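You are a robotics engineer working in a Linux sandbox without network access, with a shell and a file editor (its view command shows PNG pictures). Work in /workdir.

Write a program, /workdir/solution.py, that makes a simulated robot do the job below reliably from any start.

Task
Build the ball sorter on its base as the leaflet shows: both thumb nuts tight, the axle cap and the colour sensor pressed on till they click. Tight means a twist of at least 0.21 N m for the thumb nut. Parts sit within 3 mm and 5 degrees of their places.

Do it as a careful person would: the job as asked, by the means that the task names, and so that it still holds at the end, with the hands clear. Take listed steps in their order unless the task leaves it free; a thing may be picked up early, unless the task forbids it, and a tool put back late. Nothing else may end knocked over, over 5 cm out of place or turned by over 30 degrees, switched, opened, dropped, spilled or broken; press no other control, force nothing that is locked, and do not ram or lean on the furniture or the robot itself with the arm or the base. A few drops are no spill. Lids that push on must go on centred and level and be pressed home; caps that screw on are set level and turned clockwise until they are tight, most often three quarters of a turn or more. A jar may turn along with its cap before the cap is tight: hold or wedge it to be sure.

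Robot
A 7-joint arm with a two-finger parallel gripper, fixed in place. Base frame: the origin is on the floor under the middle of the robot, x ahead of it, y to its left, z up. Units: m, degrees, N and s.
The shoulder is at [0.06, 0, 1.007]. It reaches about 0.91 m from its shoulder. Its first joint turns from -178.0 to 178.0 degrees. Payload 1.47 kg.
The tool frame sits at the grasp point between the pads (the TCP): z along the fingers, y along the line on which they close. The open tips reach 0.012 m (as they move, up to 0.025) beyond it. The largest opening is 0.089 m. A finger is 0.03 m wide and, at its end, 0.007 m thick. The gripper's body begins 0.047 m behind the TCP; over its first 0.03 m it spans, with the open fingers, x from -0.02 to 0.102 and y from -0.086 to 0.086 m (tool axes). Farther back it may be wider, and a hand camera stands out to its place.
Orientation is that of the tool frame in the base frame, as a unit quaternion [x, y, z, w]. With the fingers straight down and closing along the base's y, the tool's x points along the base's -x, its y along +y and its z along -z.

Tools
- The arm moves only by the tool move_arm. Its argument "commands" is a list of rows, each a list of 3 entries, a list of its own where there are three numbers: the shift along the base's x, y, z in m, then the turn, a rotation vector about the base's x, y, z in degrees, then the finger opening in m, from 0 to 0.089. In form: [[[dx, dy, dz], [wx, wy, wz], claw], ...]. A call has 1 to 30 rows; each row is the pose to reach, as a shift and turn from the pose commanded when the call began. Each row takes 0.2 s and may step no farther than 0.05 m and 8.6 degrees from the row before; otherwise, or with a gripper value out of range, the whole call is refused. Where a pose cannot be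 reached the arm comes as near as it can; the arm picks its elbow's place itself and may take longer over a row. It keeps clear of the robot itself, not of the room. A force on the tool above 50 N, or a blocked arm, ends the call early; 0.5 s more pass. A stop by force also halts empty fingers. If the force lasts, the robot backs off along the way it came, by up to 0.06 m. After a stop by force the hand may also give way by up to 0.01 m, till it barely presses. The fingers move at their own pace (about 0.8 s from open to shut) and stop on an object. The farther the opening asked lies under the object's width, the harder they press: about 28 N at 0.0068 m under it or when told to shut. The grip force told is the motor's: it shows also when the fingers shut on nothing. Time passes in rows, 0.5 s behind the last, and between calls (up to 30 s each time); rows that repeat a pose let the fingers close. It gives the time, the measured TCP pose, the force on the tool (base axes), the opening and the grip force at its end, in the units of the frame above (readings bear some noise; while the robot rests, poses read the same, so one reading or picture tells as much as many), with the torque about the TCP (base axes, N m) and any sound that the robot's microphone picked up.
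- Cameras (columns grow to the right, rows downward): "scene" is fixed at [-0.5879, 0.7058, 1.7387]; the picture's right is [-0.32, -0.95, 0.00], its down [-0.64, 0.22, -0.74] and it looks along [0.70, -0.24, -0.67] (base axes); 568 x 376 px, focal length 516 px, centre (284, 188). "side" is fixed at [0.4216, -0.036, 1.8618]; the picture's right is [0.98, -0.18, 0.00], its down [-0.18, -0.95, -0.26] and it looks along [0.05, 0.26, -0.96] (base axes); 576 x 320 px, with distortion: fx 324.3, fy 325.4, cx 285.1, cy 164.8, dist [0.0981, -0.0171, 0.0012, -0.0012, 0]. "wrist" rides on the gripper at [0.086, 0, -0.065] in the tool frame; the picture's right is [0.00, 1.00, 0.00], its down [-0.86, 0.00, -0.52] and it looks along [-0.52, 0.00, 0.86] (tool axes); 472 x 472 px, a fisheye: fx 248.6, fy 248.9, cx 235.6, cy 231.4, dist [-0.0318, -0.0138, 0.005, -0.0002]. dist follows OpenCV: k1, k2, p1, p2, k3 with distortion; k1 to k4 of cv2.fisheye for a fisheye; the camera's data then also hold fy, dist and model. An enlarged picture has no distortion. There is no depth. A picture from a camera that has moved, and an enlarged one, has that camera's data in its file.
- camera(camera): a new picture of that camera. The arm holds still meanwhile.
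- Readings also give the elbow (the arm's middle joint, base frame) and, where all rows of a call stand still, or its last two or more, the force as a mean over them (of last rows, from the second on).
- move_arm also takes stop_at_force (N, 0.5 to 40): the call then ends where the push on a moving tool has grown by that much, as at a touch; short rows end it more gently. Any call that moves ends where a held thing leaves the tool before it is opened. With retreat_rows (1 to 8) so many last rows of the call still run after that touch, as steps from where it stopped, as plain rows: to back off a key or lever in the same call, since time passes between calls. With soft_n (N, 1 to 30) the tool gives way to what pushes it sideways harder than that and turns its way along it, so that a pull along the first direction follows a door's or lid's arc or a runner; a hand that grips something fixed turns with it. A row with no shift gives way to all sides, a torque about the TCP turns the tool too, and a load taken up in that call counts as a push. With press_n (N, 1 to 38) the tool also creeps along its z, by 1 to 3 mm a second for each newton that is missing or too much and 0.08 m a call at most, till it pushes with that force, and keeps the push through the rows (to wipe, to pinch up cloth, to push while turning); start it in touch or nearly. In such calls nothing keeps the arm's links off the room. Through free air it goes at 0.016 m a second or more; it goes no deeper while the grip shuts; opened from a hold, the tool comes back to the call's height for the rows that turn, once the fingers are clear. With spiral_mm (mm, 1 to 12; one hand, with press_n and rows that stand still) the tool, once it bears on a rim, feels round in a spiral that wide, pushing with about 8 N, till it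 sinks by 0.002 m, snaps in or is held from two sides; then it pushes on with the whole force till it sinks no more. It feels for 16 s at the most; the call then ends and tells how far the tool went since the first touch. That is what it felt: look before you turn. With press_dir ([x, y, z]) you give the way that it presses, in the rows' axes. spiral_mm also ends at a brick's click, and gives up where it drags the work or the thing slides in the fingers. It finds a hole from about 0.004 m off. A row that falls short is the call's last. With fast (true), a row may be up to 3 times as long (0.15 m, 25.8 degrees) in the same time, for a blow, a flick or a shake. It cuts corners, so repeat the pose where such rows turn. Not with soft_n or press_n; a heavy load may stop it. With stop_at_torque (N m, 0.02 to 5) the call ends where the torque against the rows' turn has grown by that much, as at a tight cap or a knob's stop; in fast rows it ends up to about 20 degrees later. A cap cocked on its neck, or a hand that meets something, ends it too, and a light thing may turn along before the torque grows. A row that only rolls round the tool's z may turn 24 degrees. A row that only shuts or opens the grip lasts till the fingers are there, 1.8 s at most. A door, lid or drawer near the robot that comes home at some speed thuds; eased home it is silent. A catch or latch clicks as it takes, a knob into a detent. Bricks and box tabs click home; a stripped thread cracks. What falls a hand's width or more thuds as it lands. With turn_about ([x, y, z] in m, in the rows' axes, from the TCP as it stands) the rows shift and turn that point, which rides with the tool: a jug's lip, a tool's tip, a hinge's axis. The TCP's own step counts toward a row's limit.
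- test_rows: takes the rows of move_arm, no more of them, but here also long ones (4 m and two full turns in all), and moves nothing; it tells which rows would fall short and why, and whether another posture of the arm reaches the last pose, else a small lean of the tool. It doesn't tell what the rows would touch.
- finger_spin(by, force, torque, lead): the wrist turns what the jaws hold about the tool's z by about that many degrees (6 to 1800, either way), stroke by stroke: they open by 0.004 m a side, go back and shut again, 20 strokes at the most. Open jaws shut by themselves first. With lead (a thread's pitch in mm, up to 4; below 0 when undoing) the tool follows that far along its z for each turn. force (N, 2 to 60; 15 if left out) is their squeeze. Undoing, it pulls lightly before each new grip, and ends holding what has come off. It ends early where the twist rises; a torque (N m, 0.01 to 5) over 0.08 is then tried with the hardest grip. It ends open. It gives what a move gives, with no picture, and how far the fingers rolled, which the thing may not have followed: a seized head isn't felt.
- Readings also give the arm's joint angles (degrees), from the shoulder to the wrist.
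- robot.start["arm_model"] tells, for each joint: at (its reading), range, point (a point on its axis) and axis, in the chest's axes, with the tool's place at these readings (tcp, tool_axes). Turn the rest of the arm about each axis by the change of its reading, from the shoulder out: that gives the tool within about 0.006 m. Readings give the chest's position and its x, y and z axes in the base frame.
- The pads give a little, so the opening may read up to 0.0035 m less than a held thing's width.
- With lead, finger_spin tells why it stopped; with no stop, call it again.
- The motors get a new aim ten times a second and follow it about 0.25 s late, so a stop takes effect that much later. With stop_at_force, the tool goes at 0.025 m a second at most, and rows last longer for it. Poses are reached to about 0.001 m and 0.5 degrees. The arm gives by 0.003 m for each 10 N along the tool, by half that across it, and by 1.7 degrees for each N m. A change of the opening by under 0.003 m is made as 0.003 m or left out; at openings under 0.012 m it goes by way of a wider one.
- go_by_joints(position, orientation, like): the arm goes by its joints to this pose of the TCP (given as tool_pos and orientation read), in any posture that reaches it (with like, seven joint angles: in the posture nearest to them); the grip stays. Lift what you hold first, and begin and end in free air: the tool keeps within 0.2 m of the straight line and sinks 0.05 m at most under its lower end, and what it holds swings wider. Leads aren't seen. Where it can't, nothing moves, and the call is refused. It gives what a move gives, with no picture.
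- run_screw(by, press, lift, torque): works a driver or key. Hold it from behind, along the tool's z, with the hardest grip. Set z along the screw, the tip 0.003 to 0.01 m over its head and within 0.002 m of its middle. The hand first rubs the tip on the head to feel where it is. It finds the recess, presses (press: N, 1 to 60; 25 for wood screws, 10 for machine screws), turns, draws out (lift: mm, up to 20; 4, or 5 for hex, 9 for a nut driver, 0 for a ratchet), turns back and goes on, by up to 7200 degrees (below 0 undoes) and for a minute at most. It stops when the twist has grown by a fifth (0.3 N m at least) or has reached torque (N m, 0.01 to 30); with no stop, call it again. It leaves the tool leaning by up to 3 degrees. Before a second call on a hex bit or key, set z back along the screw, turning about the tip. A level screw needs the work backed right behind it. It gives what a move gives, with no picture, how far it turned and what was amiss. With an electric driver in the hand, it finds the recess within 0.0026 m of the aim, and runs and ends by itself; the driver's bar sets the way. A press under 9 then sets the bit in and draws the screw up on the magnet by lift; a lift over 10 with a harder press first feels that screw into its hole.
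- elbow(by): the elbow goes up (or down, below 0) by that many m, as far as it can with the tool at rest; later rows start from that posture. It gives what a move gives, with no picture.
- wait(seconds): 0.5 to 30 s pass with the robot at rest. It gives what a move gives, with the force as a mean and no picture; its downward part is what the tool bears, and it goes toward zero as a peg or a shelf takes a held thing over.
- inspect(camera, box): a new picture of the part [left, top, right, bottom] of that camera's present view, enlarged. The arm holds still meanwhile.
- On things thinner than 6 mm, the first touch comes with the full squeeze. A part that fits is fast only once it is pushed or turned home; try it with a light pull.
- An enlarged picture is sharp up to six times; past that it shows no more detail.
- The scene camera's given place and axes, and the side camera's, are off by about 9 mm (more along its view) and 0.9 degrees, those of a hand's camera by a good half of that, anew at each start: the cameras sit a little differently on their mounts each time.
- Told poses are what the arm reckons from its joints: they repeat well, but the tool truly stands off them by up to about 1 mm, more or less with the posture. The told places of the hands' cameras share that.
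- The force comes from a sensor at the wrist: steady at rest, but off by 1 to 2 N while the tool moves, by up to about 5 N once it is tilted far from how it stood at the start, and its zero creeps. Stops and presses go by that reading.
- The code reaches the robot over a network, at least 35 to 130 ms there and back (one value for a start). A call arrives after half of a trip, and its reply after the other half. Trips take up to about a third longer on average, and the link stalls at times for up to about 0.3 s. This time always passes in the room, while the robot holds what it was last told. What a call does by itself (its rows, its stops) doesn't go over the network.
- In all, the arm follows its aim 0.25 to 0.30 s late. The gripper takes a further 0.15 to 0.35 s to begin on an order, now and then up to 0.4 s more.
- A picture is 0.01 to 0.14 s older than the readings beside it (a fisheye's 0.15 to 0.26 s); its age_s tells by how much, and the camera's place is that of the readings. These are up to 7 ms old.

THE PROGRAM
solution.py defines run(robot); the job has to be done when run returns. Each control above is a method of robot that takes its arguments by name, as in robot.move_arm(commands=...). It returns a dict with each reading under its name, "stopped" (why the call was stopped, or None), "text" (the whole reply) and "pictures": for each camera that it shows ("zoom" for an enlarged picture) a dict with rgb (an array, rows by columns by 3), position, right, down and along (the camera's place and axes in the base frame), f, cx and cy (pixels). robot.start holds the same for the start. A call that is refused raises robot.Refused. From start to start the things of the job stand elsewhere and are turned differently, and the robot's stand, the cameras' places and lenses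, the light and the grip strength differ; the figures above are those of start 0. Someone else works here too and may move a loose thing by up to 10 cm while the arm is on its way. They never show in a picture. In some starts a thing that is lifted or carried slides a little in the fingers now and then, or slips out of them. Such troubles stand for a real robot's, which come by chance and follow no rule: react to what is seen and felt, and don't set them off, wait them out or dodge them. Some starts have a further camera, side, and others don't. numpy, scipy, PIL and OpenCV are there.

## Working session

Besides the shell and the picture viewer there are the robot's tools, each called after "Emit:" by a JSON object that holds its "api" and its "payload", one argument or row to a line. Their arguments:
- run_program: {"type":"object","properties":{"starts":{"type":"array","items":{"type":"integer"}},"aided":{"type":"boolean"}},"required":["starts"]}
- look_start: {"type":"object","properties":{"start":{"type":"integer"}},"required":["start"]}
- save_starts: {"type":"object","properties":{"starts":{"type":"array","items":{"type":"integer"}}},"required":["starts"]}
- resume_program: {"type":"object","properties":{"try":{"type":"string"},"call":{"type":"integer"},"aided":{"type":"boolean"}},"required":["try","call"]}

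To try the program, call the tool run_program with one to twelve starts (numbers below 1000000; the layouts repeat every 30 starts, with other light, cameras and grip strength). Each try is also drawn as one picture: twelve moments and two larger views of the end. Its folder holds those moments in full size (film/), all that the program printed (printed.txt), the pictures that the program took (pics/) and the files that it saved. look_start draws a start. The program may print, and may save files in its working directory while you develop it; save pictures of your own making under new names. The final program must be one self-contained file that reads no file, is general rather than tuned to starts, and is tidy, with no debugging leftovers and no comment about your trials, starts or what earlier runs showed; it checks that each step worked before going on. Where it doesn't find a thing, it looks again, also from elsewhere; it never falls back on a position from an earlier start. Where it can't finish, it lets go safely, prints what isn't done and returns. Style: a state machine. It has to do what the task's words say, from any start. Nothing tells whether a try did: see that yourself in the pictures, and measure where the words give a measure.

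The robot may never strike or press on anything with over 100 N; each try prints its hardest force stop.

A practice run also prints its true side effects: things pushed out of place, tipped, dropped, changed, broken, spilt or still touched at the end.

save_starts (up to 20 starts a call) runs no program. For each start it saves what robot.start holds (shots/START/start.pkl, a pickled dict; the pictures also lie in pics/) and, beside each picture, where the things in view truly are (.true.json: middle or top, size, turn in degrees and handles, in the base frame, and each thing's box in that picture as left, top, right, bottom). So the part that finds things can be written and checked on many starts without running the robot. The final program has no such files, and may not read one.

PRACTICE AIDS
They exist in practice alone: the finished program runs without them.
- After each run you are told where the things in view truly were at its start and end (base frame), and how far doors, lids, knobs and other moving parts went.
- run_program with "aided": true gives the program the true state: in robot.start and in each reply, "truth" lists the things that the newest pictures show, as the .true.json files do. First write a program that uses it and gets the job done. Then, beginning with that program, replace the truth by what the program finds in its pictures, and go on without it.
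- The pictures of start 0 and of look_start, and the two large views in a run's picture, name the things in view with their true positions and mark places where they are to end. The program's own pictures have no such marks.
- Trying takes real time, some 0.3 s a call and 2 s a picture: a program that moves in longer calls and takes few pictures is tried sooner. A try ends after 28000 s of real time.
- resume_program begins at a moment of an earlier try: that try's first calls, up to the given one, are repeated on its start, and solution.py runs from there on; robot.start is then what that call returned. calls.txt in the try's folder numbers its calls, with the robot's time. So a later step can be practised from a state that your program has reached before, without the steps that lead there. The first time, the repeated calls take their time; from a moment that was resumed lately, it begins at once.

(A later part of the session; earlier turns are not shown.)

View /workdir/tmp/a.png

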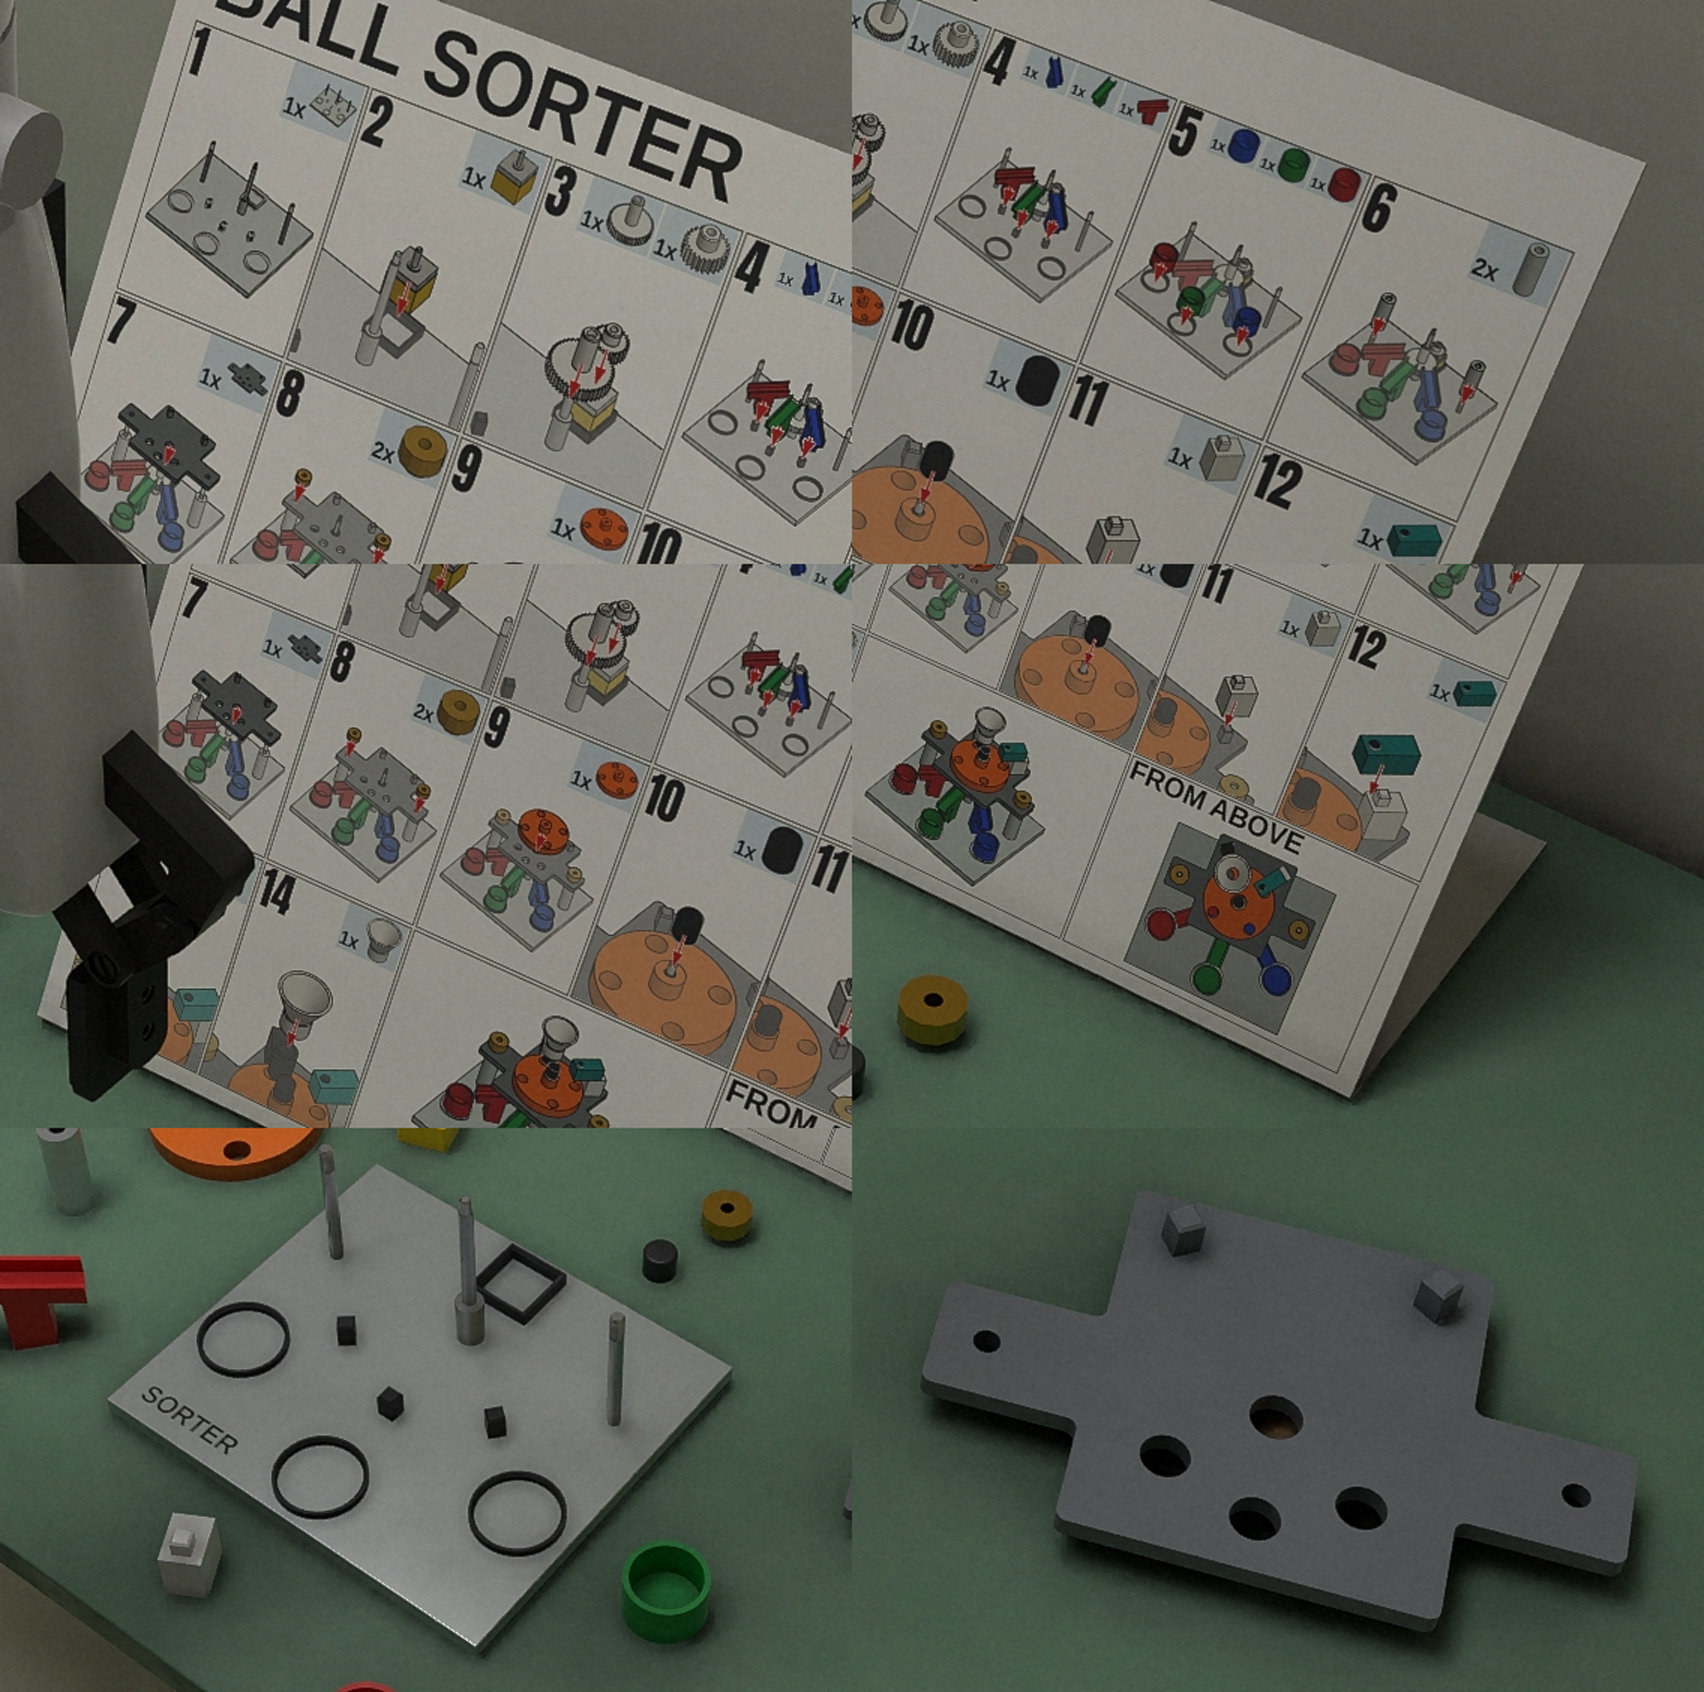

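```bash
cd /workdir; python3 -c "
import pickle, numpy as np, json,glob
names=set()
for s in range(30):
    T={}
    for f in glob.glob(f'shots/{s}/pics/*.true.json'):
        for t in json.load(open(f))['things']:
            T[(t['name'],tuple(t.get('centre',t.get('top'))))]=t
            names.add((t['name'],tuple(t['size']),tuple(t.keys())))
    P=np.array([k[1] for k in T])
    r=np.hypot(P[:,0]-0.06,P[:,1]); a=np.degrees(np.arctan2(P[:,1],P[:,0]-0.06))
    L=list(T.values())
    D=np.linalg.norm(P[:,None,:2]-P[None,:,:2],axis=2)+np.eye(len(P))
    dk=[t for t in L if t['name']=='deck plate'][0]
    print(s,len(T),'z',min(t['foot_top_z'][0] for t in L),'r %.3f %.3f'%(r.min(),r.max()),L[r.argmax()]['name'],'ang %.0f %.0f'%(a.min(),a.max()),'mind %.3f'%D.min(),'deck r %.3f'%np.hypot(dk['centre'][0]-.06,dk['centre'][1]),dk['yaw'],dk['foot_top_z'], max(t['tilt'] for t in L))
for n in sorted(names): print(n[:2])
"
cat > solution.py <<'EOF'
import numpy as np, cv2, time
from scipy.spatial.transform import Rotation as Ro
def run(robot):
    r=robot.move_arm(commands=[[[0,0.03,0],[0,0,0],0.089],[[0,0.06,0],[0,0,0],0.089],[[0,0.09,0],[0,0,0],0.089]])
    print(r.keys(), list(r['pictures'])); print(r['text'])
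    r=robot.camera(camera='wrist'); print(r.keys()); print(r['text'])
    for b in ([196,196,276,276],[196,60,276,140],[100,100,372,372],[300,60,460,140]):
        r=robot.inspect(camera='wrist',box=b); p=r['pictures']['zoom'];print(r['text']); print(p['rgb'].shape,{a:v for a,v in p.items() if a!='rgb'})
    r=robot.test_rows(commands=[[[0.3,0.3,-0.3],[0,0,0],0.089]]); print(r)
    r=robot.wait(seconds=0.5); print(r)
    print([m for m in dir(robot) if not m.startswith('_')])
EOF
```

```text
0 16 z 0.74 r 0.312 0.706 deck plate ang -8 90 mind 0.082 deck r 0.706 -39.0 [0.754, 0.777] 0
1 16 z 0.74 r 0.258 0.730 pillar ang -57 50 mind 0.086 deck r 0.674 -71.0 [0.754, 0.777] 0
2 16 z 0.74 r 0.399 0.817 hopper ang -8 77 mind 0.074 deck r 0.811 -39.0 [0.754, 0.777] 0
3 16 z 0.74 r 0.397 0.814 deck plate ang -8 81 mind 0.075 deck r 0.814 -38.0 [0.754, 0.777] 0
4 16 z 0.74 r 0.357 0.762 deck plate ang -3 86 mind 0.069 deck r 0.762 150.0 [0.754, 0.777] 0
5 16 z 0.74 r 0.303 0.741 deck plate ang 3 91 mind 0.072 deck r 0.741 -42.0 [0.754, 0.777] 0
6 16 z 0.739 r 0.325 0.730 hopper ang -5 97 mind 0.070 deck r 0.536 46.0 [0.739, 0.791] 7
7 16 z 0.74 r 0.414 0.873 deck plate ang -8 88 mind 0.082 deck r 0.873 10.0 [0.74, 0.787] 6
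8 16 z 0.74 r 0.319 0.744 pillar ang -52 56 mind 0.084 deck r 0.620 180.0 [0.754, 0.777] 0
9 16 z 0.74 r 0.414 0.835 deck plate ang -2 86 mind 0.074 deck r 0.835 -178.0 [0.74, 0.763] 0
10 16 z 0.74 r 0.376 0.835 pillar ang -1 91 mind 0.061 deck r 0.632 -136.0 [0.745, 0.783] 6
11 16 z 0.74 r 0.365 0.814 deck plate ang -6 77 mind 0.065 deck r 0.814 -41.0 [0.754, 0.777] 0
12 16 z 0.74 r 0.345 0.753 hopper ang -0 85 mind 0.075 deck r 0.696 -49.0 [0.754, 0.777] 0
13 16 z 0.74 r 0.304 0.676 deck plate ang -55 55 mind 0.075 deck r 0.676 3.0 [0.754, 0.777] 0
14 16 z 0.739 r 0.243 0.775 pocket disc ang -52 57 mind 0.081 deck r 0.699 18.0 [0.739, 0.786] 8
15 16 z 0.74 r 0.359 0.811 deck plate ang -12 73 mind 0.065 deck r 0.811 -43.0 [0.754, 0.777] 0
16 16 z 0.74 r 0.364 0.768 catch cup ang -1 88 mind 0.066 deck r 0.715 -54.0 [0.754, 0.777] 0
17 16 z 0.74 r 0.344 0.843 deck plate ang -6 91 mind 0.081 deck r 0.843 33.0 [0.74, 0.787] 6
18 16 z 0.74 r 0.259 0.736 catch cup ang -55 50 mind 0.070 deck r 0.649 -96.0 [0.754, 0.777] 0
19 16 z 0.74 r 0.339 0.779 deck plate ang -49 34 mind 0.063 deck r 0.779 -99.0 [0.754, 0.777] 0
20 16 z 0.74 r 0.454 0.765 hopper ang -8 91 mind 0.071 deck r 0.717 -52.0 [0.754, 0.777] 0
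21 16 z 0.74 r 0.392 0.746 sensor bracket ang -3 91 mind 0.056 deck r 0.721 -32.0 [0.754, 0.777] 0
22 16 z 0.737 r 0.395 0.796 deck plate ang -11 87 mind 0.074 deck r 0.796 36.0 [0.737, 0.789] 7
23 16 z 0.74 r 0.362 0.809 sensor bracket ang -9 81 mind 0.094 deck r 0.799 155.0 [0.754, 0.777] 0
24 16 z 0.739 r 0.355 0.785 deck plate ang -7 91 mind 0.060 deck r 0.785 52.0 [0.739, 0.79] 6
25 16 z 0.739 r 0.365 0.814 deck plate ang -6 84 mind 0.080 deck r 0.814 29.0 [0.739, 0.789] 6
26 16 z 0.737 r 0.240 0.794 deck plate ang -63 40 mind 0.075 deck r 0.794 37.0 [0.737, 0.786] 6
27 16 z 0.74 r 0.255 0.768 feed tube ang -63 41 mind 0.076 deck r 0.713 -76.0 [0.754, 0.777] 0
28 16 z 0.739 r 0.301 0.847 deck plate ang -12 75 mind 0.082 deck r 0.847 34.0 [0.739, 0.789] 9
29 16 z 0.74 r 0.267 0.716 deck plate ang -66 42 mind 0.065 deck r 0.716 -90.0 [0.754, 0.777] 0
('catch cup', (0.044, 0.044, 0.028))
('catch cup', (0.044, 0.044, 0.028))
('chute', (0.067, 0.024, 0.058))
('chute', (0.067, 0.024, 0.058))
('deck plate', (0.232, 0.144, 0.023))
('feed tube', (0.057, 0.024, 0.046))
('feed tube', (0.057, 0.024, 0.046))
('hopper', (0.056, 0.056, 0.042))
('hopper', (0.056, 0.056, 0.042))
('large gear', (0.054, 0.054, 0.042))
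('large gear', (0.054, 0.054, 0.042))
('motor', (0.032, 0.032, 0.046))
('motor', (0.032, 0.032, 0.046))
('pillar', (0.024, 0.024, 0.062))
('pillar', (0.024, 0.024, 0.062))
('pocket disc', (0.108, 0.108, 0.028))
('pocket disc', (0.108, 0.108, 0.028))
('sensor bracket', (0.029, 0.022, 0.04))
('sensor bracket', (0.029, 0.022, 0.04))
('small gear', (0.029, 0.029, 0.02))
('small gear', (0.029, 0.029, 0.02))
```

Emit:
{"api": "run_program", "payload": {
  "starts": [1]
}}

```text
start 1: the program ran to its end; ended at 3 s after 8 calls; force stops 0; side effects: none; picture: runs/005_start1/film.png
truly, at the start (base frame, m): motor middle [0.635, 0.057, 0.763], turned 108.0 degrees; small gear middle [0.373, 0.368, 0.75], turned 2.0 degrees; large gear middle [0.432, 0.305, 0.761], turned -175.0 degrees; chute middle [0.375, 0.132, 0.769], turned -40.0 degrees; catch cup middle [0.288, -0.188, 0.754], turned 46.0 degrees; chute middle [0.622, 0.409, 0.769], turned 61.0 degrees; catch cup middle [0.442, -0.254, 0.754], turned -65.0 degrees; chute middle [0.728, 0.194, 0.769], turned -176.0 degrees; catch cup middle [0.328, -0.299, 0.754], turned 29.0 degrees; pillar middle [0.695, 0.361, 0.771], turned -160.0 degrees; pillar middle [0.46, 0.186, 0.771], turned -44.0 degrees; deck plate middle [0.603, -0.399, 0.765], turned -71.0 degrees; pocket disc middle [0.571, 0.158, 0.754], turned -90.0 degrees; feed tube middle [0.353, -0.454, 0.763], turned -152.0 degrees; hopper middle [0.581, 0.317, 0.761], turned 128.0 degrees; sensor bracket middle [0.313, -0.051, 0.76], turned -151.0 degrees
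truly, at the end (base frame, m): motor middle [0.635, 0.057, 0.763], turned 108.0 degrees; small gear middle [0.373, 0.368, 0.75], turned 2.0 degrees; large gear middle [0.432, 0.305, 0.761], turned -175.0 degrees; chute middle [0.375, 0.132, 0.769], turned -40.0 degrees; catch cup middle [0.288, -0.188, 0.754], turned 46.0 degrees; chute middle [0.622, 0.409, 0.769], turned 61.0 degrees; catch cup middle [0.442, -0.254, 0.754], turned -65.0 degrees; chute middle [0.728, 0.194, 0.769], turned -176.0 degrees; catch cup middle [0.328, -0.299, 0.754], turned 29.0 degrees; pillar middle [0.695, 0.361, 0.771], turned -160.0 degrees; pillar middle [0.46, 0.186, 0.771], turned -44.0 degrees; deck plate middle [0.603, -0.399, 0.765], turned -71.0 degrees; pocket disc middle [0.571, 0.158, 0.754], turned -90.0 degrees; feed tube middle [0.353, -0.454, 0.763], turned -152.0 degrees; hopper middle [0.581, 0.317, 0.761], turned 128.0 degrees; sensor bracket middle [0.313, -0.051, 0.76], turned -151.0 degrees
5.186e-01]), 'along': array([ 0.5186, -0.0013, -0.855 ]), 'f': 1435.6, 'cx': 233.0, 'cy': 208.3, 'age_s': 0.252}
4.04 times; it has an f, cx and cy of its own
(472, 472, 3) {'position': array([ 0.3672, -0.0064,  1.1385]), 'right': array([ 1.2e-03,  1.0e+00, -1.0e-04]), 'down': array([ 0.8551, -0.0009,  0.5184]), 'along': array([ 5.184e-01, -7.000e-04, -8.551e-01]), 'f': 1004.4, 'cx': 233.6, 'cy': 860.3, 'age_s': 0.232}
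1.31 times; it has an f, cx and cy of its own
(472, 472, 3) {'position': array([ 0.3672, -0.0065,  1.1385]), 'right': array([1.2e-03, 1.0e+00, 1.0e-04]), 'down': array([ 0.8552, -0.0011,  0.5183]), 'along': array([ 5.183e-01, -5.000e-04, -8.552e-01]), 'f': 325.1, 'cx': 234.9, 'cy': 225.2, 'age_s': 0.248}
1.02 times; it has an f, cx and cy of its own
(472, 472, 3) {'position': array([ 0.3672, -0.0065,  1.1385]), 'right': array([1.3e-03, 1.0e+00, 2.0e-04]), 'down': array([ 0.8552, -0.0012,  0.5183]), 'along': array([ 5.183e-01, -4.000e-04, -8.552e-01]), 'f': 253.2, 'cx': -71.1, 'cy': 542.7, 'age_s': 0.232}
{'stopped': None, 'text': 'would fall short: row 1 (row 1: joint 7 at its end (1 is at the shoulder); short by 0.089 m and 0.0 degrees; no clear posture reaches the last pose from here; it does with the tool turned by [21.0, -21.0, 0.0] degrees about the base axes)', 'would fall short': 'row 1 (row 1: joint 7 at its end (1 is at the shoulder); short by 0.089 m and 0.0 degrees; no clear posture reaches the last pose from here; it does with the tool turned by [21.0, -21.0, 0.0] degrees about the base axes)', 'pictures': {}}
{'stopped': None, 'text': 'time: 2.6\ntool_pos: [0.453, -0.0064, 1.0745]\norientation: [0.001, 1.0, 0.0, 0.0]\nwrist_force: [-0.1, -0.1, -0.5]\nmean force: [-0.05, -0.08, -0.4]\nft_torque: [0.01, -0.02, 0.01]\ngripper_width: 0.0887\ngripper_force: 0.1\njoint angles: [-89.9, -50.6, 56.9, 113.0, 40.9, 98.0, 141.4]\nelbow: [0.103, 0.2081, 1.215]\nchest position: [-0.0, 0.0001, 1.0072]\nchest axes: [[1.0, 0.0, 0.0], [0.0, 1.0, 0.0], [0.0, 0.0, 1.0]]', 'time': 2.6, 'tool_pos': [0.453, -0.0064, 1.0745], 'orientation': [0.001, 1.0, 0.0, 0.0], 'wrist_force': [-0.1, -0.1, -0.5], 'mean force': [-0.05, -0.08, -0.4], 'ft_torque': [0.01, -0.02, 0.01], 'gripper_width':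 0.0887, 'gripper_force': 0.1, 'joint angles': [-89.9, -50.6, 56.9, 113.0, 40.9, 98.0, 141.4], 'elbow': [0.103, 0.2081, 1.215], 'chest position': [-0.0, 0.0001, 1.0072], 'chest axes': [[1.0, 0.0, 0.0], [0.0, 1.0, 0.0], [0.0, 0.0, 1.0]], 'pictures': {}}
['Refused', 'start']
```

```bash
cd /workdir; head -c 2600 runs/005_start1/printed.txt; ls runs/005_start1/pics; cat runs/005_start1/calls.txt; cat shots/7/pics/000_scene.true.json | python3 -c "
import json,sys
for t in json.load(sys.stdin)['things']:
    if 'deck' in t['name']: print(t)"; grep -l handles shots/*/pics/*.true.json | head -3; python3 -c "
import json,glob
ks=set()
for f in glob.glob('/workdir/shots/*/pics/*.true.json'):
    d=json.load(open(f)); ks|=set(d)
    for t in d['things']: ks|=set(t)
print(ks)"
```

```text
dict_keys(['stopped', 'text', 'time', 'tool_pos', 'orientation', 'wrist_force', 'ft_torque', 'gripper_width', 'gripper_force', 'joint angles', 'elbow', "joints allow a turn about the tool's z of", 'chest position', 'chest axes', 'pictures']) []
time: 1.2
tool_pos: [0.4528, -0.0068, 1.0745]
orientation: [0.002, 1.0, -0.001, 0.001]
wrist_force: [0.1, 0.0, -0.4]
ft_torque: [0.0, 0.01, 0.0]
gripper_width: 0.0887
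gripper_force: 0.1
joint angles: [-89.8, -50.7, 56.8, 113.1, 40.9, 98.0, 141.4]
elbow: [0.1028, 0.209, 1.215]
joints allow a turn about the tool's z of: [60.0, -350.0]
chest position: [-0.0, 0.0001, 1.0072]
chest axes: [[1.0, 0.0, 0.0], [0.0, 1.0, 0.0001], [0.0, -0.0001, 1.0]]
dict_keys(['stopped', 'text', 'taken', 'pictures'])
taken
5.77 times; it has an f, cx and cy of its own
(472, 472, 3) {'position': array([ 0.3672, -0.0063,  1.1386]), 'right': array([ 1.3e-03,  1.0e+00, -8.0e-04]), 'down': array([ 8.550e-01, -7.000e-04,  5.186e-01]), 'along': array([ 0.5186, -0.0013, -0.855 ]), 'f': 1435.6, 'cx': 233.0, 'cy': 208.3, 'age_s': 0.252}
4.04 times; it has an f, cx and cy of its own
(472, 472, 3) {'position': array([ 0.3672, -0.0064,  1.1385]), 'right': array([ 1.2e-03,  1.0e+00, -1.0e-04]), 'down': array([ 0.8551, -0.0009,  0.5184]), 'along': array([ 5.184e-01, -7.000e-04, -8.551e-01]), 'f': 1004.4, 'cx': 233.6, 'cy': 860.3, 'age_s': 0.232}
1.31 times; it has an f, cx and cy of its own
(472, 472, 3) {'position': array([ 0.3672, -0.0065,  1.1385]), 'right': array([1.2e-03, 1.0e+00, 1.0e-04]), 'down': array([ 0.8552, -0.0011,  0.5183]), 'along': array([ 5.183e-01, -5.000e-04, -8.552e-01]), 'f': 325.1, 'cx': 234.9, 'cy': 225.2, 'age_s': 0.248}
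1.02 times; it has an f, cx and cy of its own
(472, 472, 3) {'position': array([ 0.3672, -0.0065,  1.1385]), 'right': array([1.3e-03, 1.0e+00, 2.0e-04]), 'down': array([ 0.8552, -0.0012,  0.5183]), 'along': array([ 5.183e-01, -4.000e-04, -8.552e-01]), 'f': 253.2, 'cx': -71.1, 'cy': 542.7, 'age_s': 0.232}
{'stopped': None, 'text': 'would fall short: row 1 (row 1: joint 7 at its end (1 is at the shoulder); short by 0.089 m and 0.0 degrees; no clear posture reaches the last pose from here; it does with the tool turned by [21.0, -21.0, 0.0] degrees about the base axes)', 'would fall short': 'row 1 (row 1: joint 7 at its end (1 is at the shoulder); short by 0.089 m and 0.0 degrees; no clear posture reaches the last pose from here; it does with the tool turned by [21.0, -21.0, 0.0] degrees about the base axes)', 'pictures': {}}
{'stopped': None, 'text': 'time: 2.6\ntool_pos: [0.453, -0.0064, 1.0745]\norientation: [0.00000_scene.json
000_scene.png
000_side.json
000_side.png
000_wrist.json
000_wrist.png
002_wrist.json
002_wrist.png
003_zoom.json
003_zoom.png
004_zoom.json
004_zoom.png
005_zoom.json
005_zoom.png
006_zoom.json
006_zoom.png
1 1.2 s move_arm
2 1.3 s camera
3 1.3 s inspect
4 1.4 s inspect
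5 1.4 s inspect
6 1.5 s inspect
7 1.6 s test_rows
8 2.6 s wait
{'name': 'deck plate', 'centre': [0.906, 0.215, 0.764], 'size': [0.232, 0.144, 0.023], 'yaw': 10.0, 'tilt': 6, 'foot_top_z': [0.74, 0.787], 'box': [232, 83, 285, 112]}
{'centre', 'tilt', 'foot_top_z', 'box', 'things', 'size', 'name', 'time_s', 'yaw'}
```

```bash
cd /workdir; mkdir -p dev; cat > dev/xlib.py <<'EOF'
import numpy as np, cv2, time, pickle
from scipy.spatial.transform import Rotation as Ro
SH=np.array([0.06,0.0])
def Rz(a): return Ro.from_euler('z',a,degrees=True).as_matrix()
def wrap(a): return (a+180)%360-180
DOWN=np.diag([1.,-1.,-1.])
def tool_R(yaw,pitch=0,roll=0):
    # yaw: heading of tool x; pitch>0: tool z leans toward +tool x
    return Rz(yaw)@DOWN@Ro.from_euler('y',pitch,degrees=True).as_matrix()@Ro.from_euler('x',roll,degrees=True).as_matrix()
def split(R):
    z=R[:,2]; ax=np.cross([0,0,-1.],z); s=np.linalg.norm(ax)
    lean=ax/s*np.arctan2(s,-z[2]) if s>1e-9 else np.zeros(3)
    x=Ro.from_rotvec(-lean).apply(R[:,0])
    return np.degrees(np.arctan2(x[1],x[0])),lean
def bearing(p): return np.degrees(np.arctan2(p[1]-SH[1],p[0]-SH[0]))
class Arm:
    def __init__(s,robot):
        s.r=robot; s.take(robot.start); s.claw=0.089 if s.w>0.085 else 0.0; s.pics=[]
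    def take(s,r):
        s.last=r; s.p=np.array(r['tool_pos']); s.R=Ro.from_quat(r['orientation']).as_matrix(); s.w=r['gripper_width']; s.q=np.array(r['joint angles']); s.F=np.array(r['wrist_force']); return r
    def rows(s,poses,**kw):
        c=[[list(map(float,p-s.p)),list(map(float,Ro.from_matrix(R@s.R.T).as_rotvec(degrees=True))),float(s.claw)] for p,R in poses]
        return s.take(s.r.move_arm(commands=c,**kw))
    def line(s,p,R=None,step=0.03,hold=1,**kw):
        p=np.array(p,float); R=s.R if R is None else R
        rv=Ro.from_matrix(R@s.R.T).as_rotvec()
        n=int(max(np.linalg.norm(p-s.p)/step,np.degrees(np.linalg.norm(rv))/7,0.5))+1
        n=min(n,30-hold)
        P=[(s.p+(p-s.p)*t,Ro.from_rotvec(rv*t).as_matrix()@s.R) for t in np.arange(1,n+1)/n]
        return s.rows(P+[P[-1]]*hold,**kw)
    def arc(s,p,R):
        p=np.array(p,float)
        y0,l0=split(s.R); y1,l1=split(R); b0=bearing(s.p); b1=bearing(p)
        k0=wrap(y0-b0); k0+=360*np.round((-s.q[6]-k0)/360); k1=wrap(y1-b1)
        r0=np.linalg.norm(s.p[:2]-SH); r1=np.linalg.norm(p[:2]-SH); z0=s.p[2]
        def at(t):
            b=b0+(b1-b0)*t; r=r0+(r1-r0)*t
            return np.array([SH[0]+r*np.cos(np.radians(b)),SH[1]+r*np.sin(np.radians(b)),z0+(p[2]-z0)*t]),Ro.from_rotvec(l0+(l1-l0)*t).as_matrix()@tool_R(b+k0+(k1-k0)*t)
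        L=np.hypot(np.hypot(r1-r0,p[2]-z0),max(r0,r1)*np.radians(b1-b0)); A=np.hypot(b1-b0+k1-k0,np.degrees(np.linalg.norm(l1-l0)))
        n=int(max(L/0.042,A/7.5))+1
        P=[at(t) for t in np.arange(1,n+1)/n]
        while P:
            ch,P=P[:21],P[21:]
            r=s.rows(ch+([ch[-1]]*2 if not P else []))
            if r['stopped']: print('arc stopped',r['stopped']); break
        return r
    def grip(s,w):
        s.claw=w; return s.rows([(s.p,s.R)]*2)
    def cam(s):
        return s.p+s.R@[0.086,0,-0.065], s.R@np.array([[0,1,0],[-0.856,0,-0.517],[-0.517,0,0.856]]).T
    def zoom(s,X,half,tag=''):
        c,C=s.cam(); d=C.T@(np.array(X)-c); ww=s.r.start['pictures'].get('wrist',dict(cx=235.6,cy=231.4,f=248.6))
        a=half/np.linalg.norm(d)*d[2]/np.linalg.norm(d)*0+half/d[2]
        u=d[:2]/d[2]; pts=np.array([[u[0]-a,u[1]-a],[u[0]+a,u[1]+a],[u[0]-a,u[1]+a],[u[0]+a,u[1]-a]])
        rr=np.linalg.norm(pts,axis=1); th=np.arctan(rr); td=th*(1-0.0318*th**2-0.0138*th**4+0.005*th**6)
        px=pts*(td/rr)[:,None]*248.6+[ww['cx'],ww['cy']]
        box=[int(max(0,px[:,0].min())),int(max(0,px[:,1].min())),int(min(471,px[:,0].max())),int(min(471,px[:,1].max()))]
        pic=s.r.inspect(camera='wrist',box=box)['pictures']['zoom']
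        s.keep(pic,tag); return pic
    def shot(s,tag='',cam='wrist'):
        pic=s.r.camera(camera=cam)['pictures'][cam]; s.keep(pic,tag); return pic
    def keep(s,pic,tag):
        s.pics.append(dict(pic,tag=tag,p=s.p.copy(),R=s.R.copy(),w=s.w,q=s.q.copy()))
    def view(s,X,yaw,dist=0.17,pitch=0):
        R=tool_R(yaw,pitch); p=np.array(X)-R@(np.array([0.086,0,-0.065])+dist*np.array([-0.517,0,0.856]))
        return p,R
    def save(s,name='pics.pkl'): pickle.dump(s.pics,open(name,'wb'))
EOF
cat > dev/x1.py <<'EOF'
def run(robot):
    t0=time.time()
    a=Arm(robot)
    b=bearing(a.p)
    r=a.take(robot.go_by_joints(position=[0.45,0,1.05],orientation=list(Ro.from_matrix(tool_R(0)).as_quat()),like=[0,-10,0,110,0,80,0]))
    print(r['text'],time.time()-t0)
    a.shot('high0')
    B=np.array([0.46,-0.04,0.75])
    for yaw in (0,80,150,-80,-150):
        p,R=a.view(B,yaw,0.27); a.arc(p,R); print(yaw,a.q,a.p-p,time.time()-t0)
        a.zoom(B,0.14,'base%d'%yaw); print(time.time()-t0)
        if yaw in(0,150): a.shot('fish%d'%yaw)
    a.save()
    print(a.last['time'])
EOF
cat dev/xlib.py dev/x1.py > solution.py
```

```text
(no output)
```

Emit:
{"api": "run_program", "payload": {
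  "starts": [1]
}}

```text
start 1: the program ran to its end; ended at 23 s after 15 calls; force stops 0; side effects: none; picture: runs/006_start1/film.png
truly, at the start (base frame, m): motor middle [0.635, 0.057, 0.763], turned 108.0 degrees; small gear middle [0.373, 0.368, 0.75], turned 2.0 degrees; large gear middle [0.432, 0.305, 0.761], turned -175.0 degrees; chute middle [0.375, 0.132, 0.769], turned -40.0 degrees; catch cup middle [0.288, -0.188, 0.754], turned 46.0 degrees; chute middle [0.622, 0.409, 0.769], turned 61.0 degrees; catch cup middle [0.442, -0.254, 0.754], turned -65.0 degrees; chute middle [0.728, 0.194, 0.769], turned -176.0 degrees; catch cup middle [0.328, -0.299, 0.754], turned 29.0 degrees; pillar middle [0.695, 0.361, 0.771], turned -160.0 degrees; pillar middle [0.46, 0.186, 0.771], turned -44.0 degrees; deck plate middle [0.603, -0.399, 0.765], turned -71.0 degrees; pocket disc middle [0.571, 0.158, 0.754], turned -90.0 degrees; feed tube middle [0.353, -0.454, 0.763], turned -152.0 degrees; hopper middle [0.581, 0.317, 0.761], turned 128.0 degrees; sensor bracket middle [0.313, -0.051, 0.76], turned -151.0 degrees
truly, at the end (base frame, m): motor middle [0.635, 0.057, 0.763], turned 108.0 degrees; small gear middle [0.373, 0.368, 0.75], turned 2.0 degrees; large gear middle [0.432, 0.305, 0.761], turned -175.0 degrees; chute middle [0.375, 0.132, 0.769], turned -40.0 degrees; catch cup middle [0.288, -0.188, 0.754], turned 46.0 degrees; chute middle [0.622, 0.409, 0.769], turned 61.0 degrees; catch cup middle [0.442, -0.254, 0.754], turned -65.0 degrees; chute middle [0.728, 0.194, 0.769], turned -176.0 degrees; catch cup middle [0.328, -0.299, 0.754], turned 29.0 degrees; pillar middle [0.695, 0.361, 0.771], turned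 -160.0 degrees; pillar middle [0.46, 0.186, 0.771], turned -44.0 degrees; deck plate middle [0.603, -0.399, 0.765], turned -71.0 degrees; pocket disc middle [0.571, 0.158, 0.754], turned -90.0 degrees; feed tube middle [0.353, -0.454, 0.763], turned -152.0 degrees; hopper middle [0.581, 0.317, 0.761], turned 128.0 degrees; sensor bracket middle [0.313, -0.051, 0.76], turned -151.0 degrees
time: 3.4
tool_pos: [0.4498, -0.0, 1.0502]
orientation: [1.0, 0.002, -0.001, 0.0]
wrist_force: [-0.1, 0.2, -0.1]
ft_torque: [-0.03, 0.0, 0.0]
gripper_width: 0.0887
gripper_force: 0.0
joint angles: [0.4, -17.3, -0.3, 120.9, -0.1, 76.4, -0.1]
elbow: [0.0229, -0.0009, 1.302]
chest position: [-0.0, 0.0001, 1.0072]
chest axes: [[1.0, 0.0, 0.0], [0.0, 1.0, 0.0], [0.0, 0.0, 1.0]] 1.2203304767608643
0 [ -1.8   0.7  -3.3 125.    0.   54.4  -5. ] [-0.00059  0.0002  -0.00072] 3.028162717819214
3.8738856315612793
80 [ 3.700e+00 -7.800e+00 -1.900e+00  1.342e+02 -1.000e-01  5.350e+01
 -7.790e+01] [ 0.00069419 -0.00017585  0.00098   ] 5.9139933586120605
6.679006814956665
150 [   9.3  -19.   -11.1  144.7   -4.3   54.1 -148.6] [ 0.0001103 -0.000295  -0.00062  ] 7.693154335021973
8.47897982597351
-80 [-16.4  -6.    3.5 132.3   0.5  53.6  66.7] [-5.80584117e-06 -4.24152516e-04  8.00000000e-05] 12.127314329147339
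12.863250255584717
-150 [-21.6 -17.9  10.5 143.7   3.9  53.9 136. ] [ 2.10301389e-04 -5.00000000e-06 -2.00000000e-05] 13.814210176467896
14.641474723815918
23.0
```

```bash
cd /workdir; d=$(ls -d runs/* | tail -1); ls $d; cat $d/printed.txt; cat > dev/mont.py <<'EOF'
import sys,pickle,cv2,numpy as np
def montage(ims,cols,out,scale=1,tags=None,gain=True):
    h=max(i.shape[0] for i in ims); w=max(i.shape[1] for i in ims); L=[]
    for k,i in enumerate(ims):
        c=np.zeros((h,w,3),np.uint8); c[:i.shape[0],:i.shape[1]]=(255*(i/255.)**0.7).astype(np.uint8) if gain else i
        c=cv2.resize(c,None,fx=scale,fy=scale,interpolation=cv2.INTER_CUBIC if scale>1 else cv2.INTER_AREA)
        if tags: cv2.putText(c,str(tags[k]),(3,14),0,0.45,(255,255,0),1)
        L.append(c)
    while len(L)%cols: L.append(np.zeros_like(L[0]))
    cv2.imwrite(out,np.vstack([np.hstack(L[i:i+cols]) for i in range(0,len(L),cols)])[...,::-1])
if __name__=='__main__':
    P=pickle.load(open(sys.argv[1],'rb')); idx=eval(sys.argv[2]) if sys.argv[2]!='all' else range(len(P))
    montage([P[i]['rgb'] for i in idx],int(sys.argv[3]),'tmp/a.png',float(sys.argv[4]) if len(sys.argv)>4 else 1,['%d %s'%(i,P[i]['tag']) for i in idx])
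EOF
python3 dev/mont.py $d/pics.pkl "[0,1,2,3,4,6]" 3
```

```text
calls.txt
film
film.png
pics
pics.pkl
printed.txt
solution.py
time: 3.4
tool_pos: [0.4498, -0.0, 1.0502]
orientation: [1.0, 0.002, -0.001, 0.0]
wrist_force: [-0.1, 0.2, -0.1]
ft_torque: [-0.03, 0.0, 0.0]
gripper_width: 0.0887
gripper_force: 0.0
joint angles: [0.4, -17.3, -0.3, 120.9, -0.1, 76.4, -0.1]
elbow: [0.0229, -0.0009, 1.302]
chest position: [-0.0, 0.0001, 1.0072]
chest axes: [[1.0, 0.0, 0.0], [0.0, 1.0, 0.0], [0.0, 0.0, 1.0]] 1.2203304767608643
0 [ -1.8   0.7  -3.3 125.    0.   54.4  -5. ] [-0.00059  0.0002  -0.00072] 3.028162717819214
3.8738856315612793
80 [ 3.700e+00 -7.800e+00 -1.900e+00  1.342e+02 -1.000e-01  5.350e+01
 -7.790e+01] [ 0.00069419 -0.00017585  0.00098   ] 5.9139933586120605
6.679006814956665
150 [   9.3  -19.   -11.1  144.7   -4.3   54.1 -148.6] [ 0.0001103 -0.000295  -0.00062  ] 7.693154335021973
8.47897982597351
-80 [-16.4  -6.    3.5 132.3   0.5  53.6  66.7] [-5.80584117e-06 -4.24152516e-04  8.00000000e-05] 12.127314329147339
12.863250255584717
-150 [-21.6 -17.9  10.5 143.7   3.9  53.9 136. ] [ 2.10301389e-04 -5.00000000e-06 -2.00000000e-05] 13.814210176467896
14.641474723815918
23.0
```

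View /workdir/tmp/a.png

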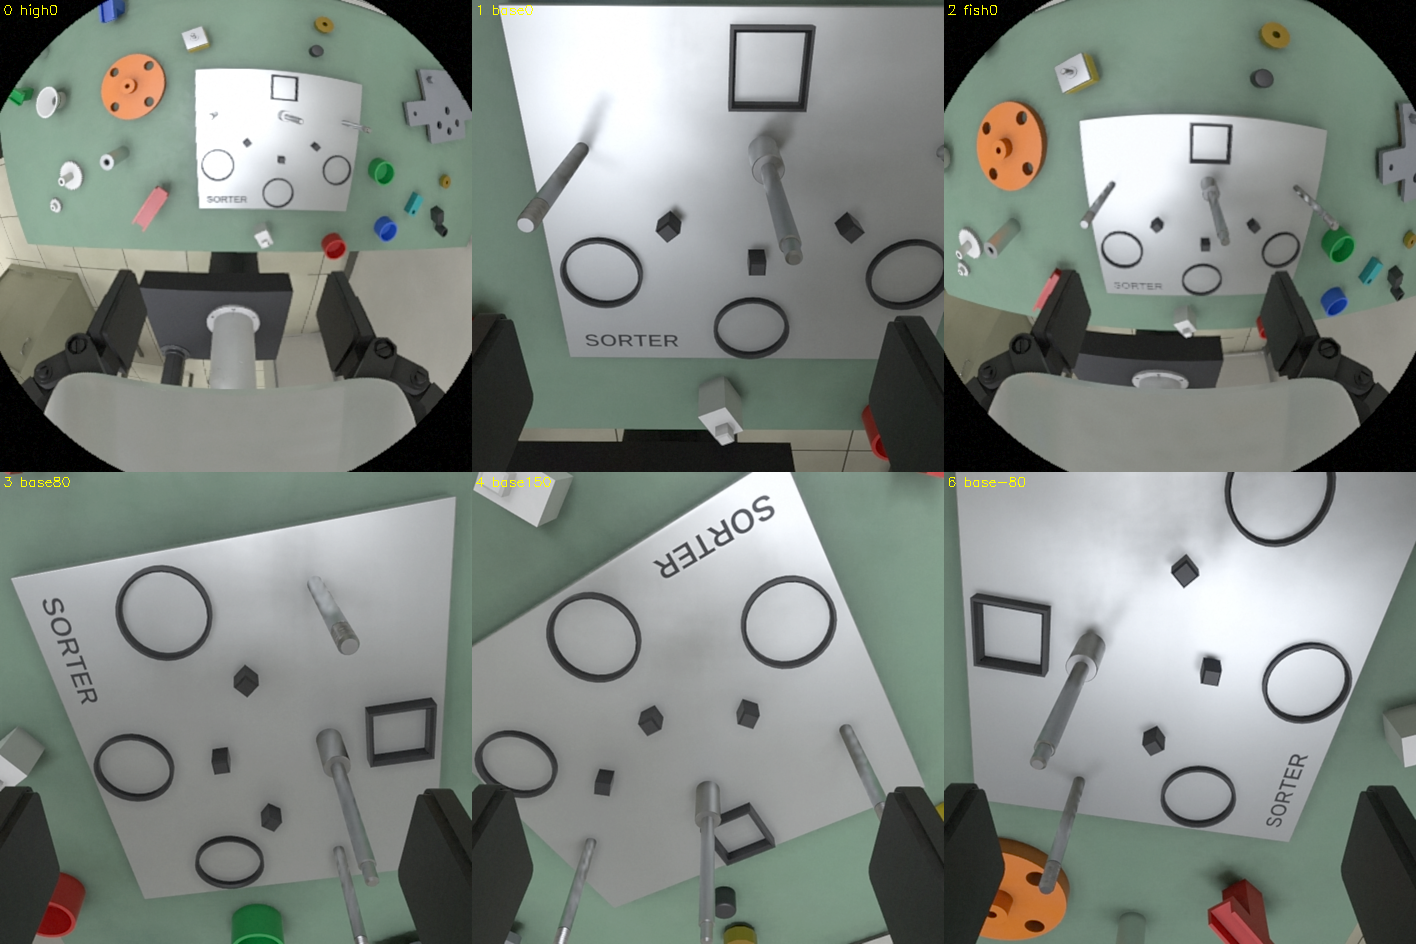

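```bash
cd /workdir; cat > tmp/lf.py <<'EOF'
import pickle,cv2,numpy as np,sys
sys.path.insert(0,'dev')
from mont import montage
ref=pickle.load(open('shots/12/start.pkl','rb'))['pictures']['scene']['rgb']
def quad(im):
    f=im.astype(np.float32); g=f.mean(2)
    hp=np.abs(cv2.GaussianBlur(g,(0,0),0.8)-cv2.GaussianBlur(g,(0,0),2.5))/ (cv2.GaussianBlur(g,(0,0),5)+10)
    e=cv2.GaussianBlur(hp*((f[...,1]<f[...,0]*1.12)&(g>np.median(g))),(0,0),22); y,x=np.unravel_index(e.argmax(),e.shape); return x,y
ims=[]
for s in range(30):
    im=pickle.load(open(f'shots/{s}/start.pkl','rb'))['pictures']['scene']['rgb']
    x,y=quad(im); ims.append(cv2.getRectSubPix(im,(130,110),(float(x+15),float(y+25))))
montage(ims,6,'tmp/a.png',2.0,list(range(30)))
EOF
python3 tmp/lf.py
python3 - <<'EOF'
import pickle,numpy as np,cv2
P=pickle.load(open('/workdir/runs/006_start1/pics.pkl','rb'))
p=P[0]
K=np.array([[p['f'],0,p['cx']],[0,p['fy'],p['cy']],[0,0,1]])
for n,uv,z in (('nut',(323,24),.752),('cap',(316,50),.752),('nut',(445,181),.752),('sensor',(413,203),.752),('axle',(284,116),.746)):
    u=cv2.fisheye.undistortPoints(np.array([[uv]],float),K,p['dist'])[0,0]
    d=p['right']*u[0]+p['down']*u[1]+p['along']; print(n,p['position']+d*(z-p['position'][2])/d[2])
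EOF
```

```text
nut [ 0.6711212  -0.12704576  0.752     ]
cap [ 0.62193406 -0.11511795  0.752     ]
nut [ 0.44158669 -0.43668793  0.752     ]
sensor [ 0.38410392 -0.3502269   0.752     ]
axle [ 0.51115698 -0.07078373  0.746     ]
```

View /workdir/tmp/a.png

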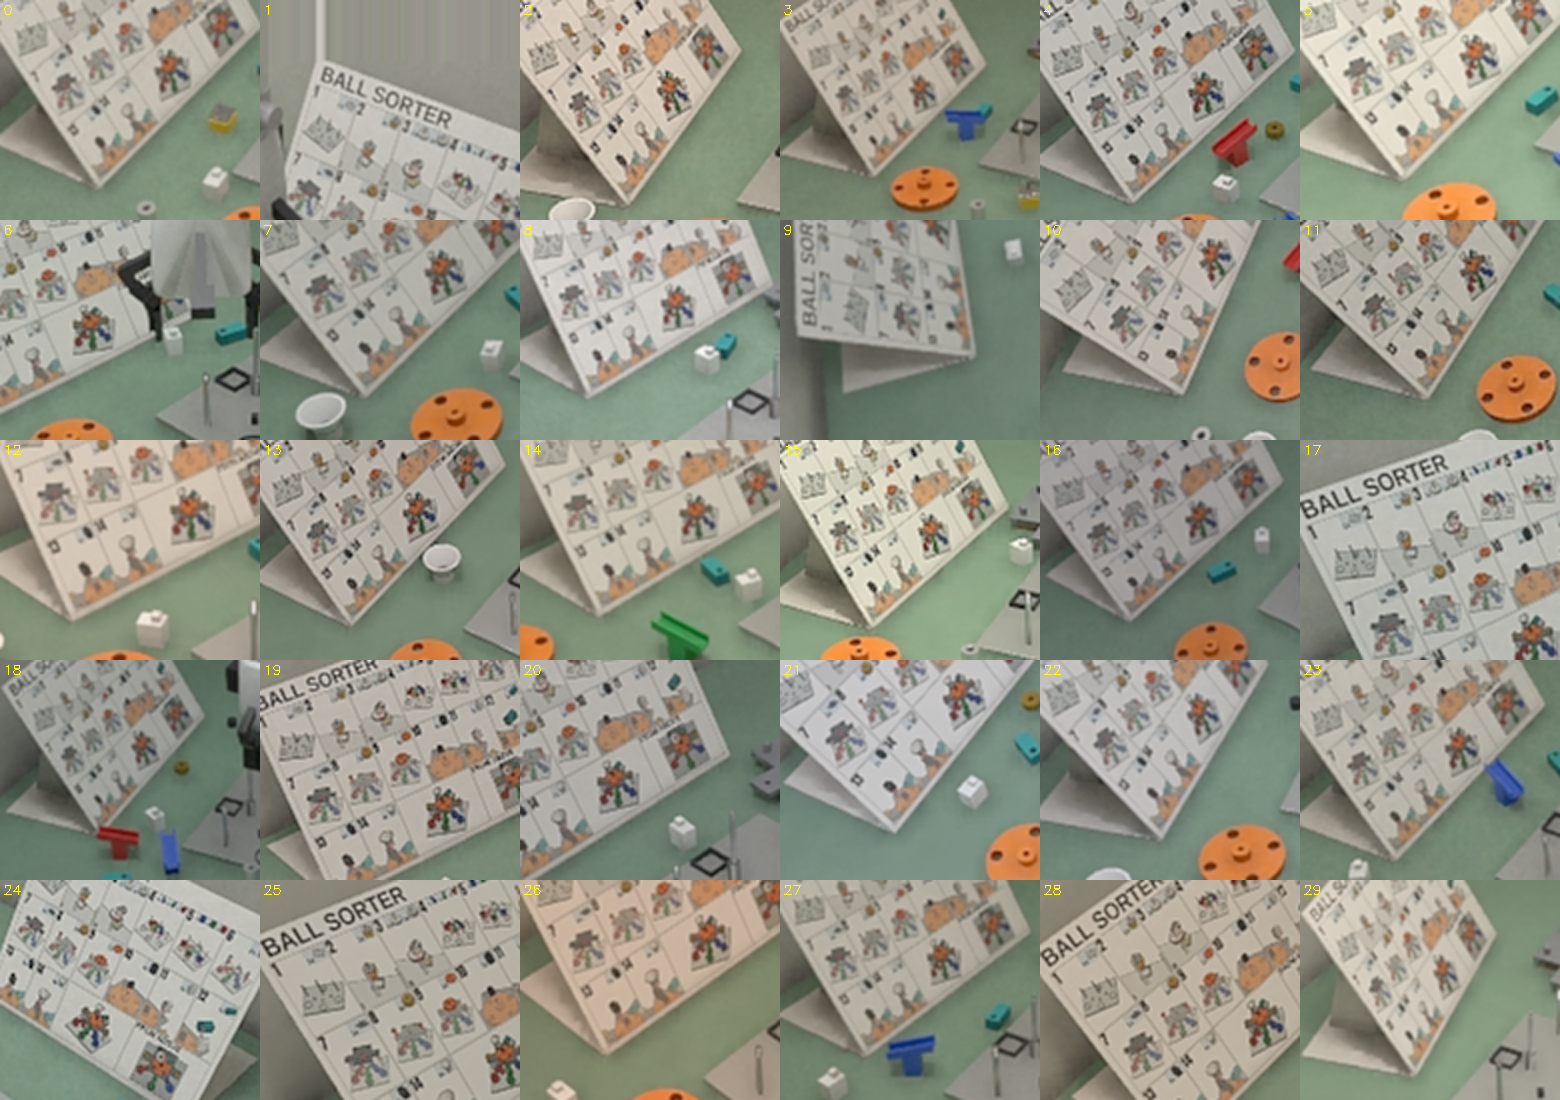

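```bash
cd /workdir; cat > dev/x2.py <<'EOF'
def run(robot):
    a=Arm(robot)
    r=a.take(robot.go_by_joints(position=[0.45,0,1.05],orientation=list(Ro.from_matrix(tool_R(0)).as_quat()),like=[0,-10,0,110,0,80,0]))
    B=np.array([0.48,-0.07,0.76])
    for yaw in (-150,-80,0,80,150):
        p,R=a.view(B,yaw,0.30); a.arc(p,R); a.zoom(B,0.15,'base%d'%yaw)
        a.zoom([0.511,-0.071,0.80],0.065,'axle')
        a.zoom([0.511,-0.168,0.80],0.055,'rod')
    parts=[('motor',[0.635,0.057,0.763],.034),('sgear',[0.373,0.368,0.75],.027),('lgear',[0.432,0.305,0.761],.038),('chute',[0.375,0.132,0.769],.05),('pillar',[0.46,0.186,0.771],.04),
     ('disc',[0.571,0.158,0.754],.066),('hopper',[0.581,0.317,0.761],.042),('bracket',[0.313,-0.051,0.76],.032),('cup',[0.288,-0.188,0.754],.034),('sensor',[0.384,-0.35,0.75],.032),
     ('feed',[0.353,-0.454,0.763],.042),('nut',[0.4416,-0.4367,0.748],.027),('cap',[0.622,-0.115,0.748],.027),('deck',[0.603,-0.399,0.765],.135)]
    for i,(n,X,h) in enumerate(parts):
        X=np.array(X); b=bearing(X)
        ks=(-140,-50,40,130) if np.hypot(X[0]-.06,X[1])<0.5 else (-150,-75,75,150)
        if i%2==0: ks=ks[::-1]
        for k in ks:
            p,R=a.view(X,b+k,0.30 if n=='deck' else 0.22,0)
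            if n in('bracket','chute','cup'): p,R=a.view(X,b+k,0.25)
            if n=='deck': p,R=a.view(X,b+k,0.30,-15 if abs(k)>100 else 0)
            a.arc(p,R); a.zoom(X,h,'%s %d'%(n,k))
            if np.abs(a.p-p).max()>0.003: print(n,k,'short',a.p-p)
    a.arc([0.52,-0.05,0.97],tool_R(165,-25))
    pic=a.shot('leaflet')
    for x in range(3):
        for y in range(3):
            pass
    a.save()
    print(a.last['time'])
EOF
cat dev/xlib.py dev/x2.py > solution.py
```

```text
(no output)
```

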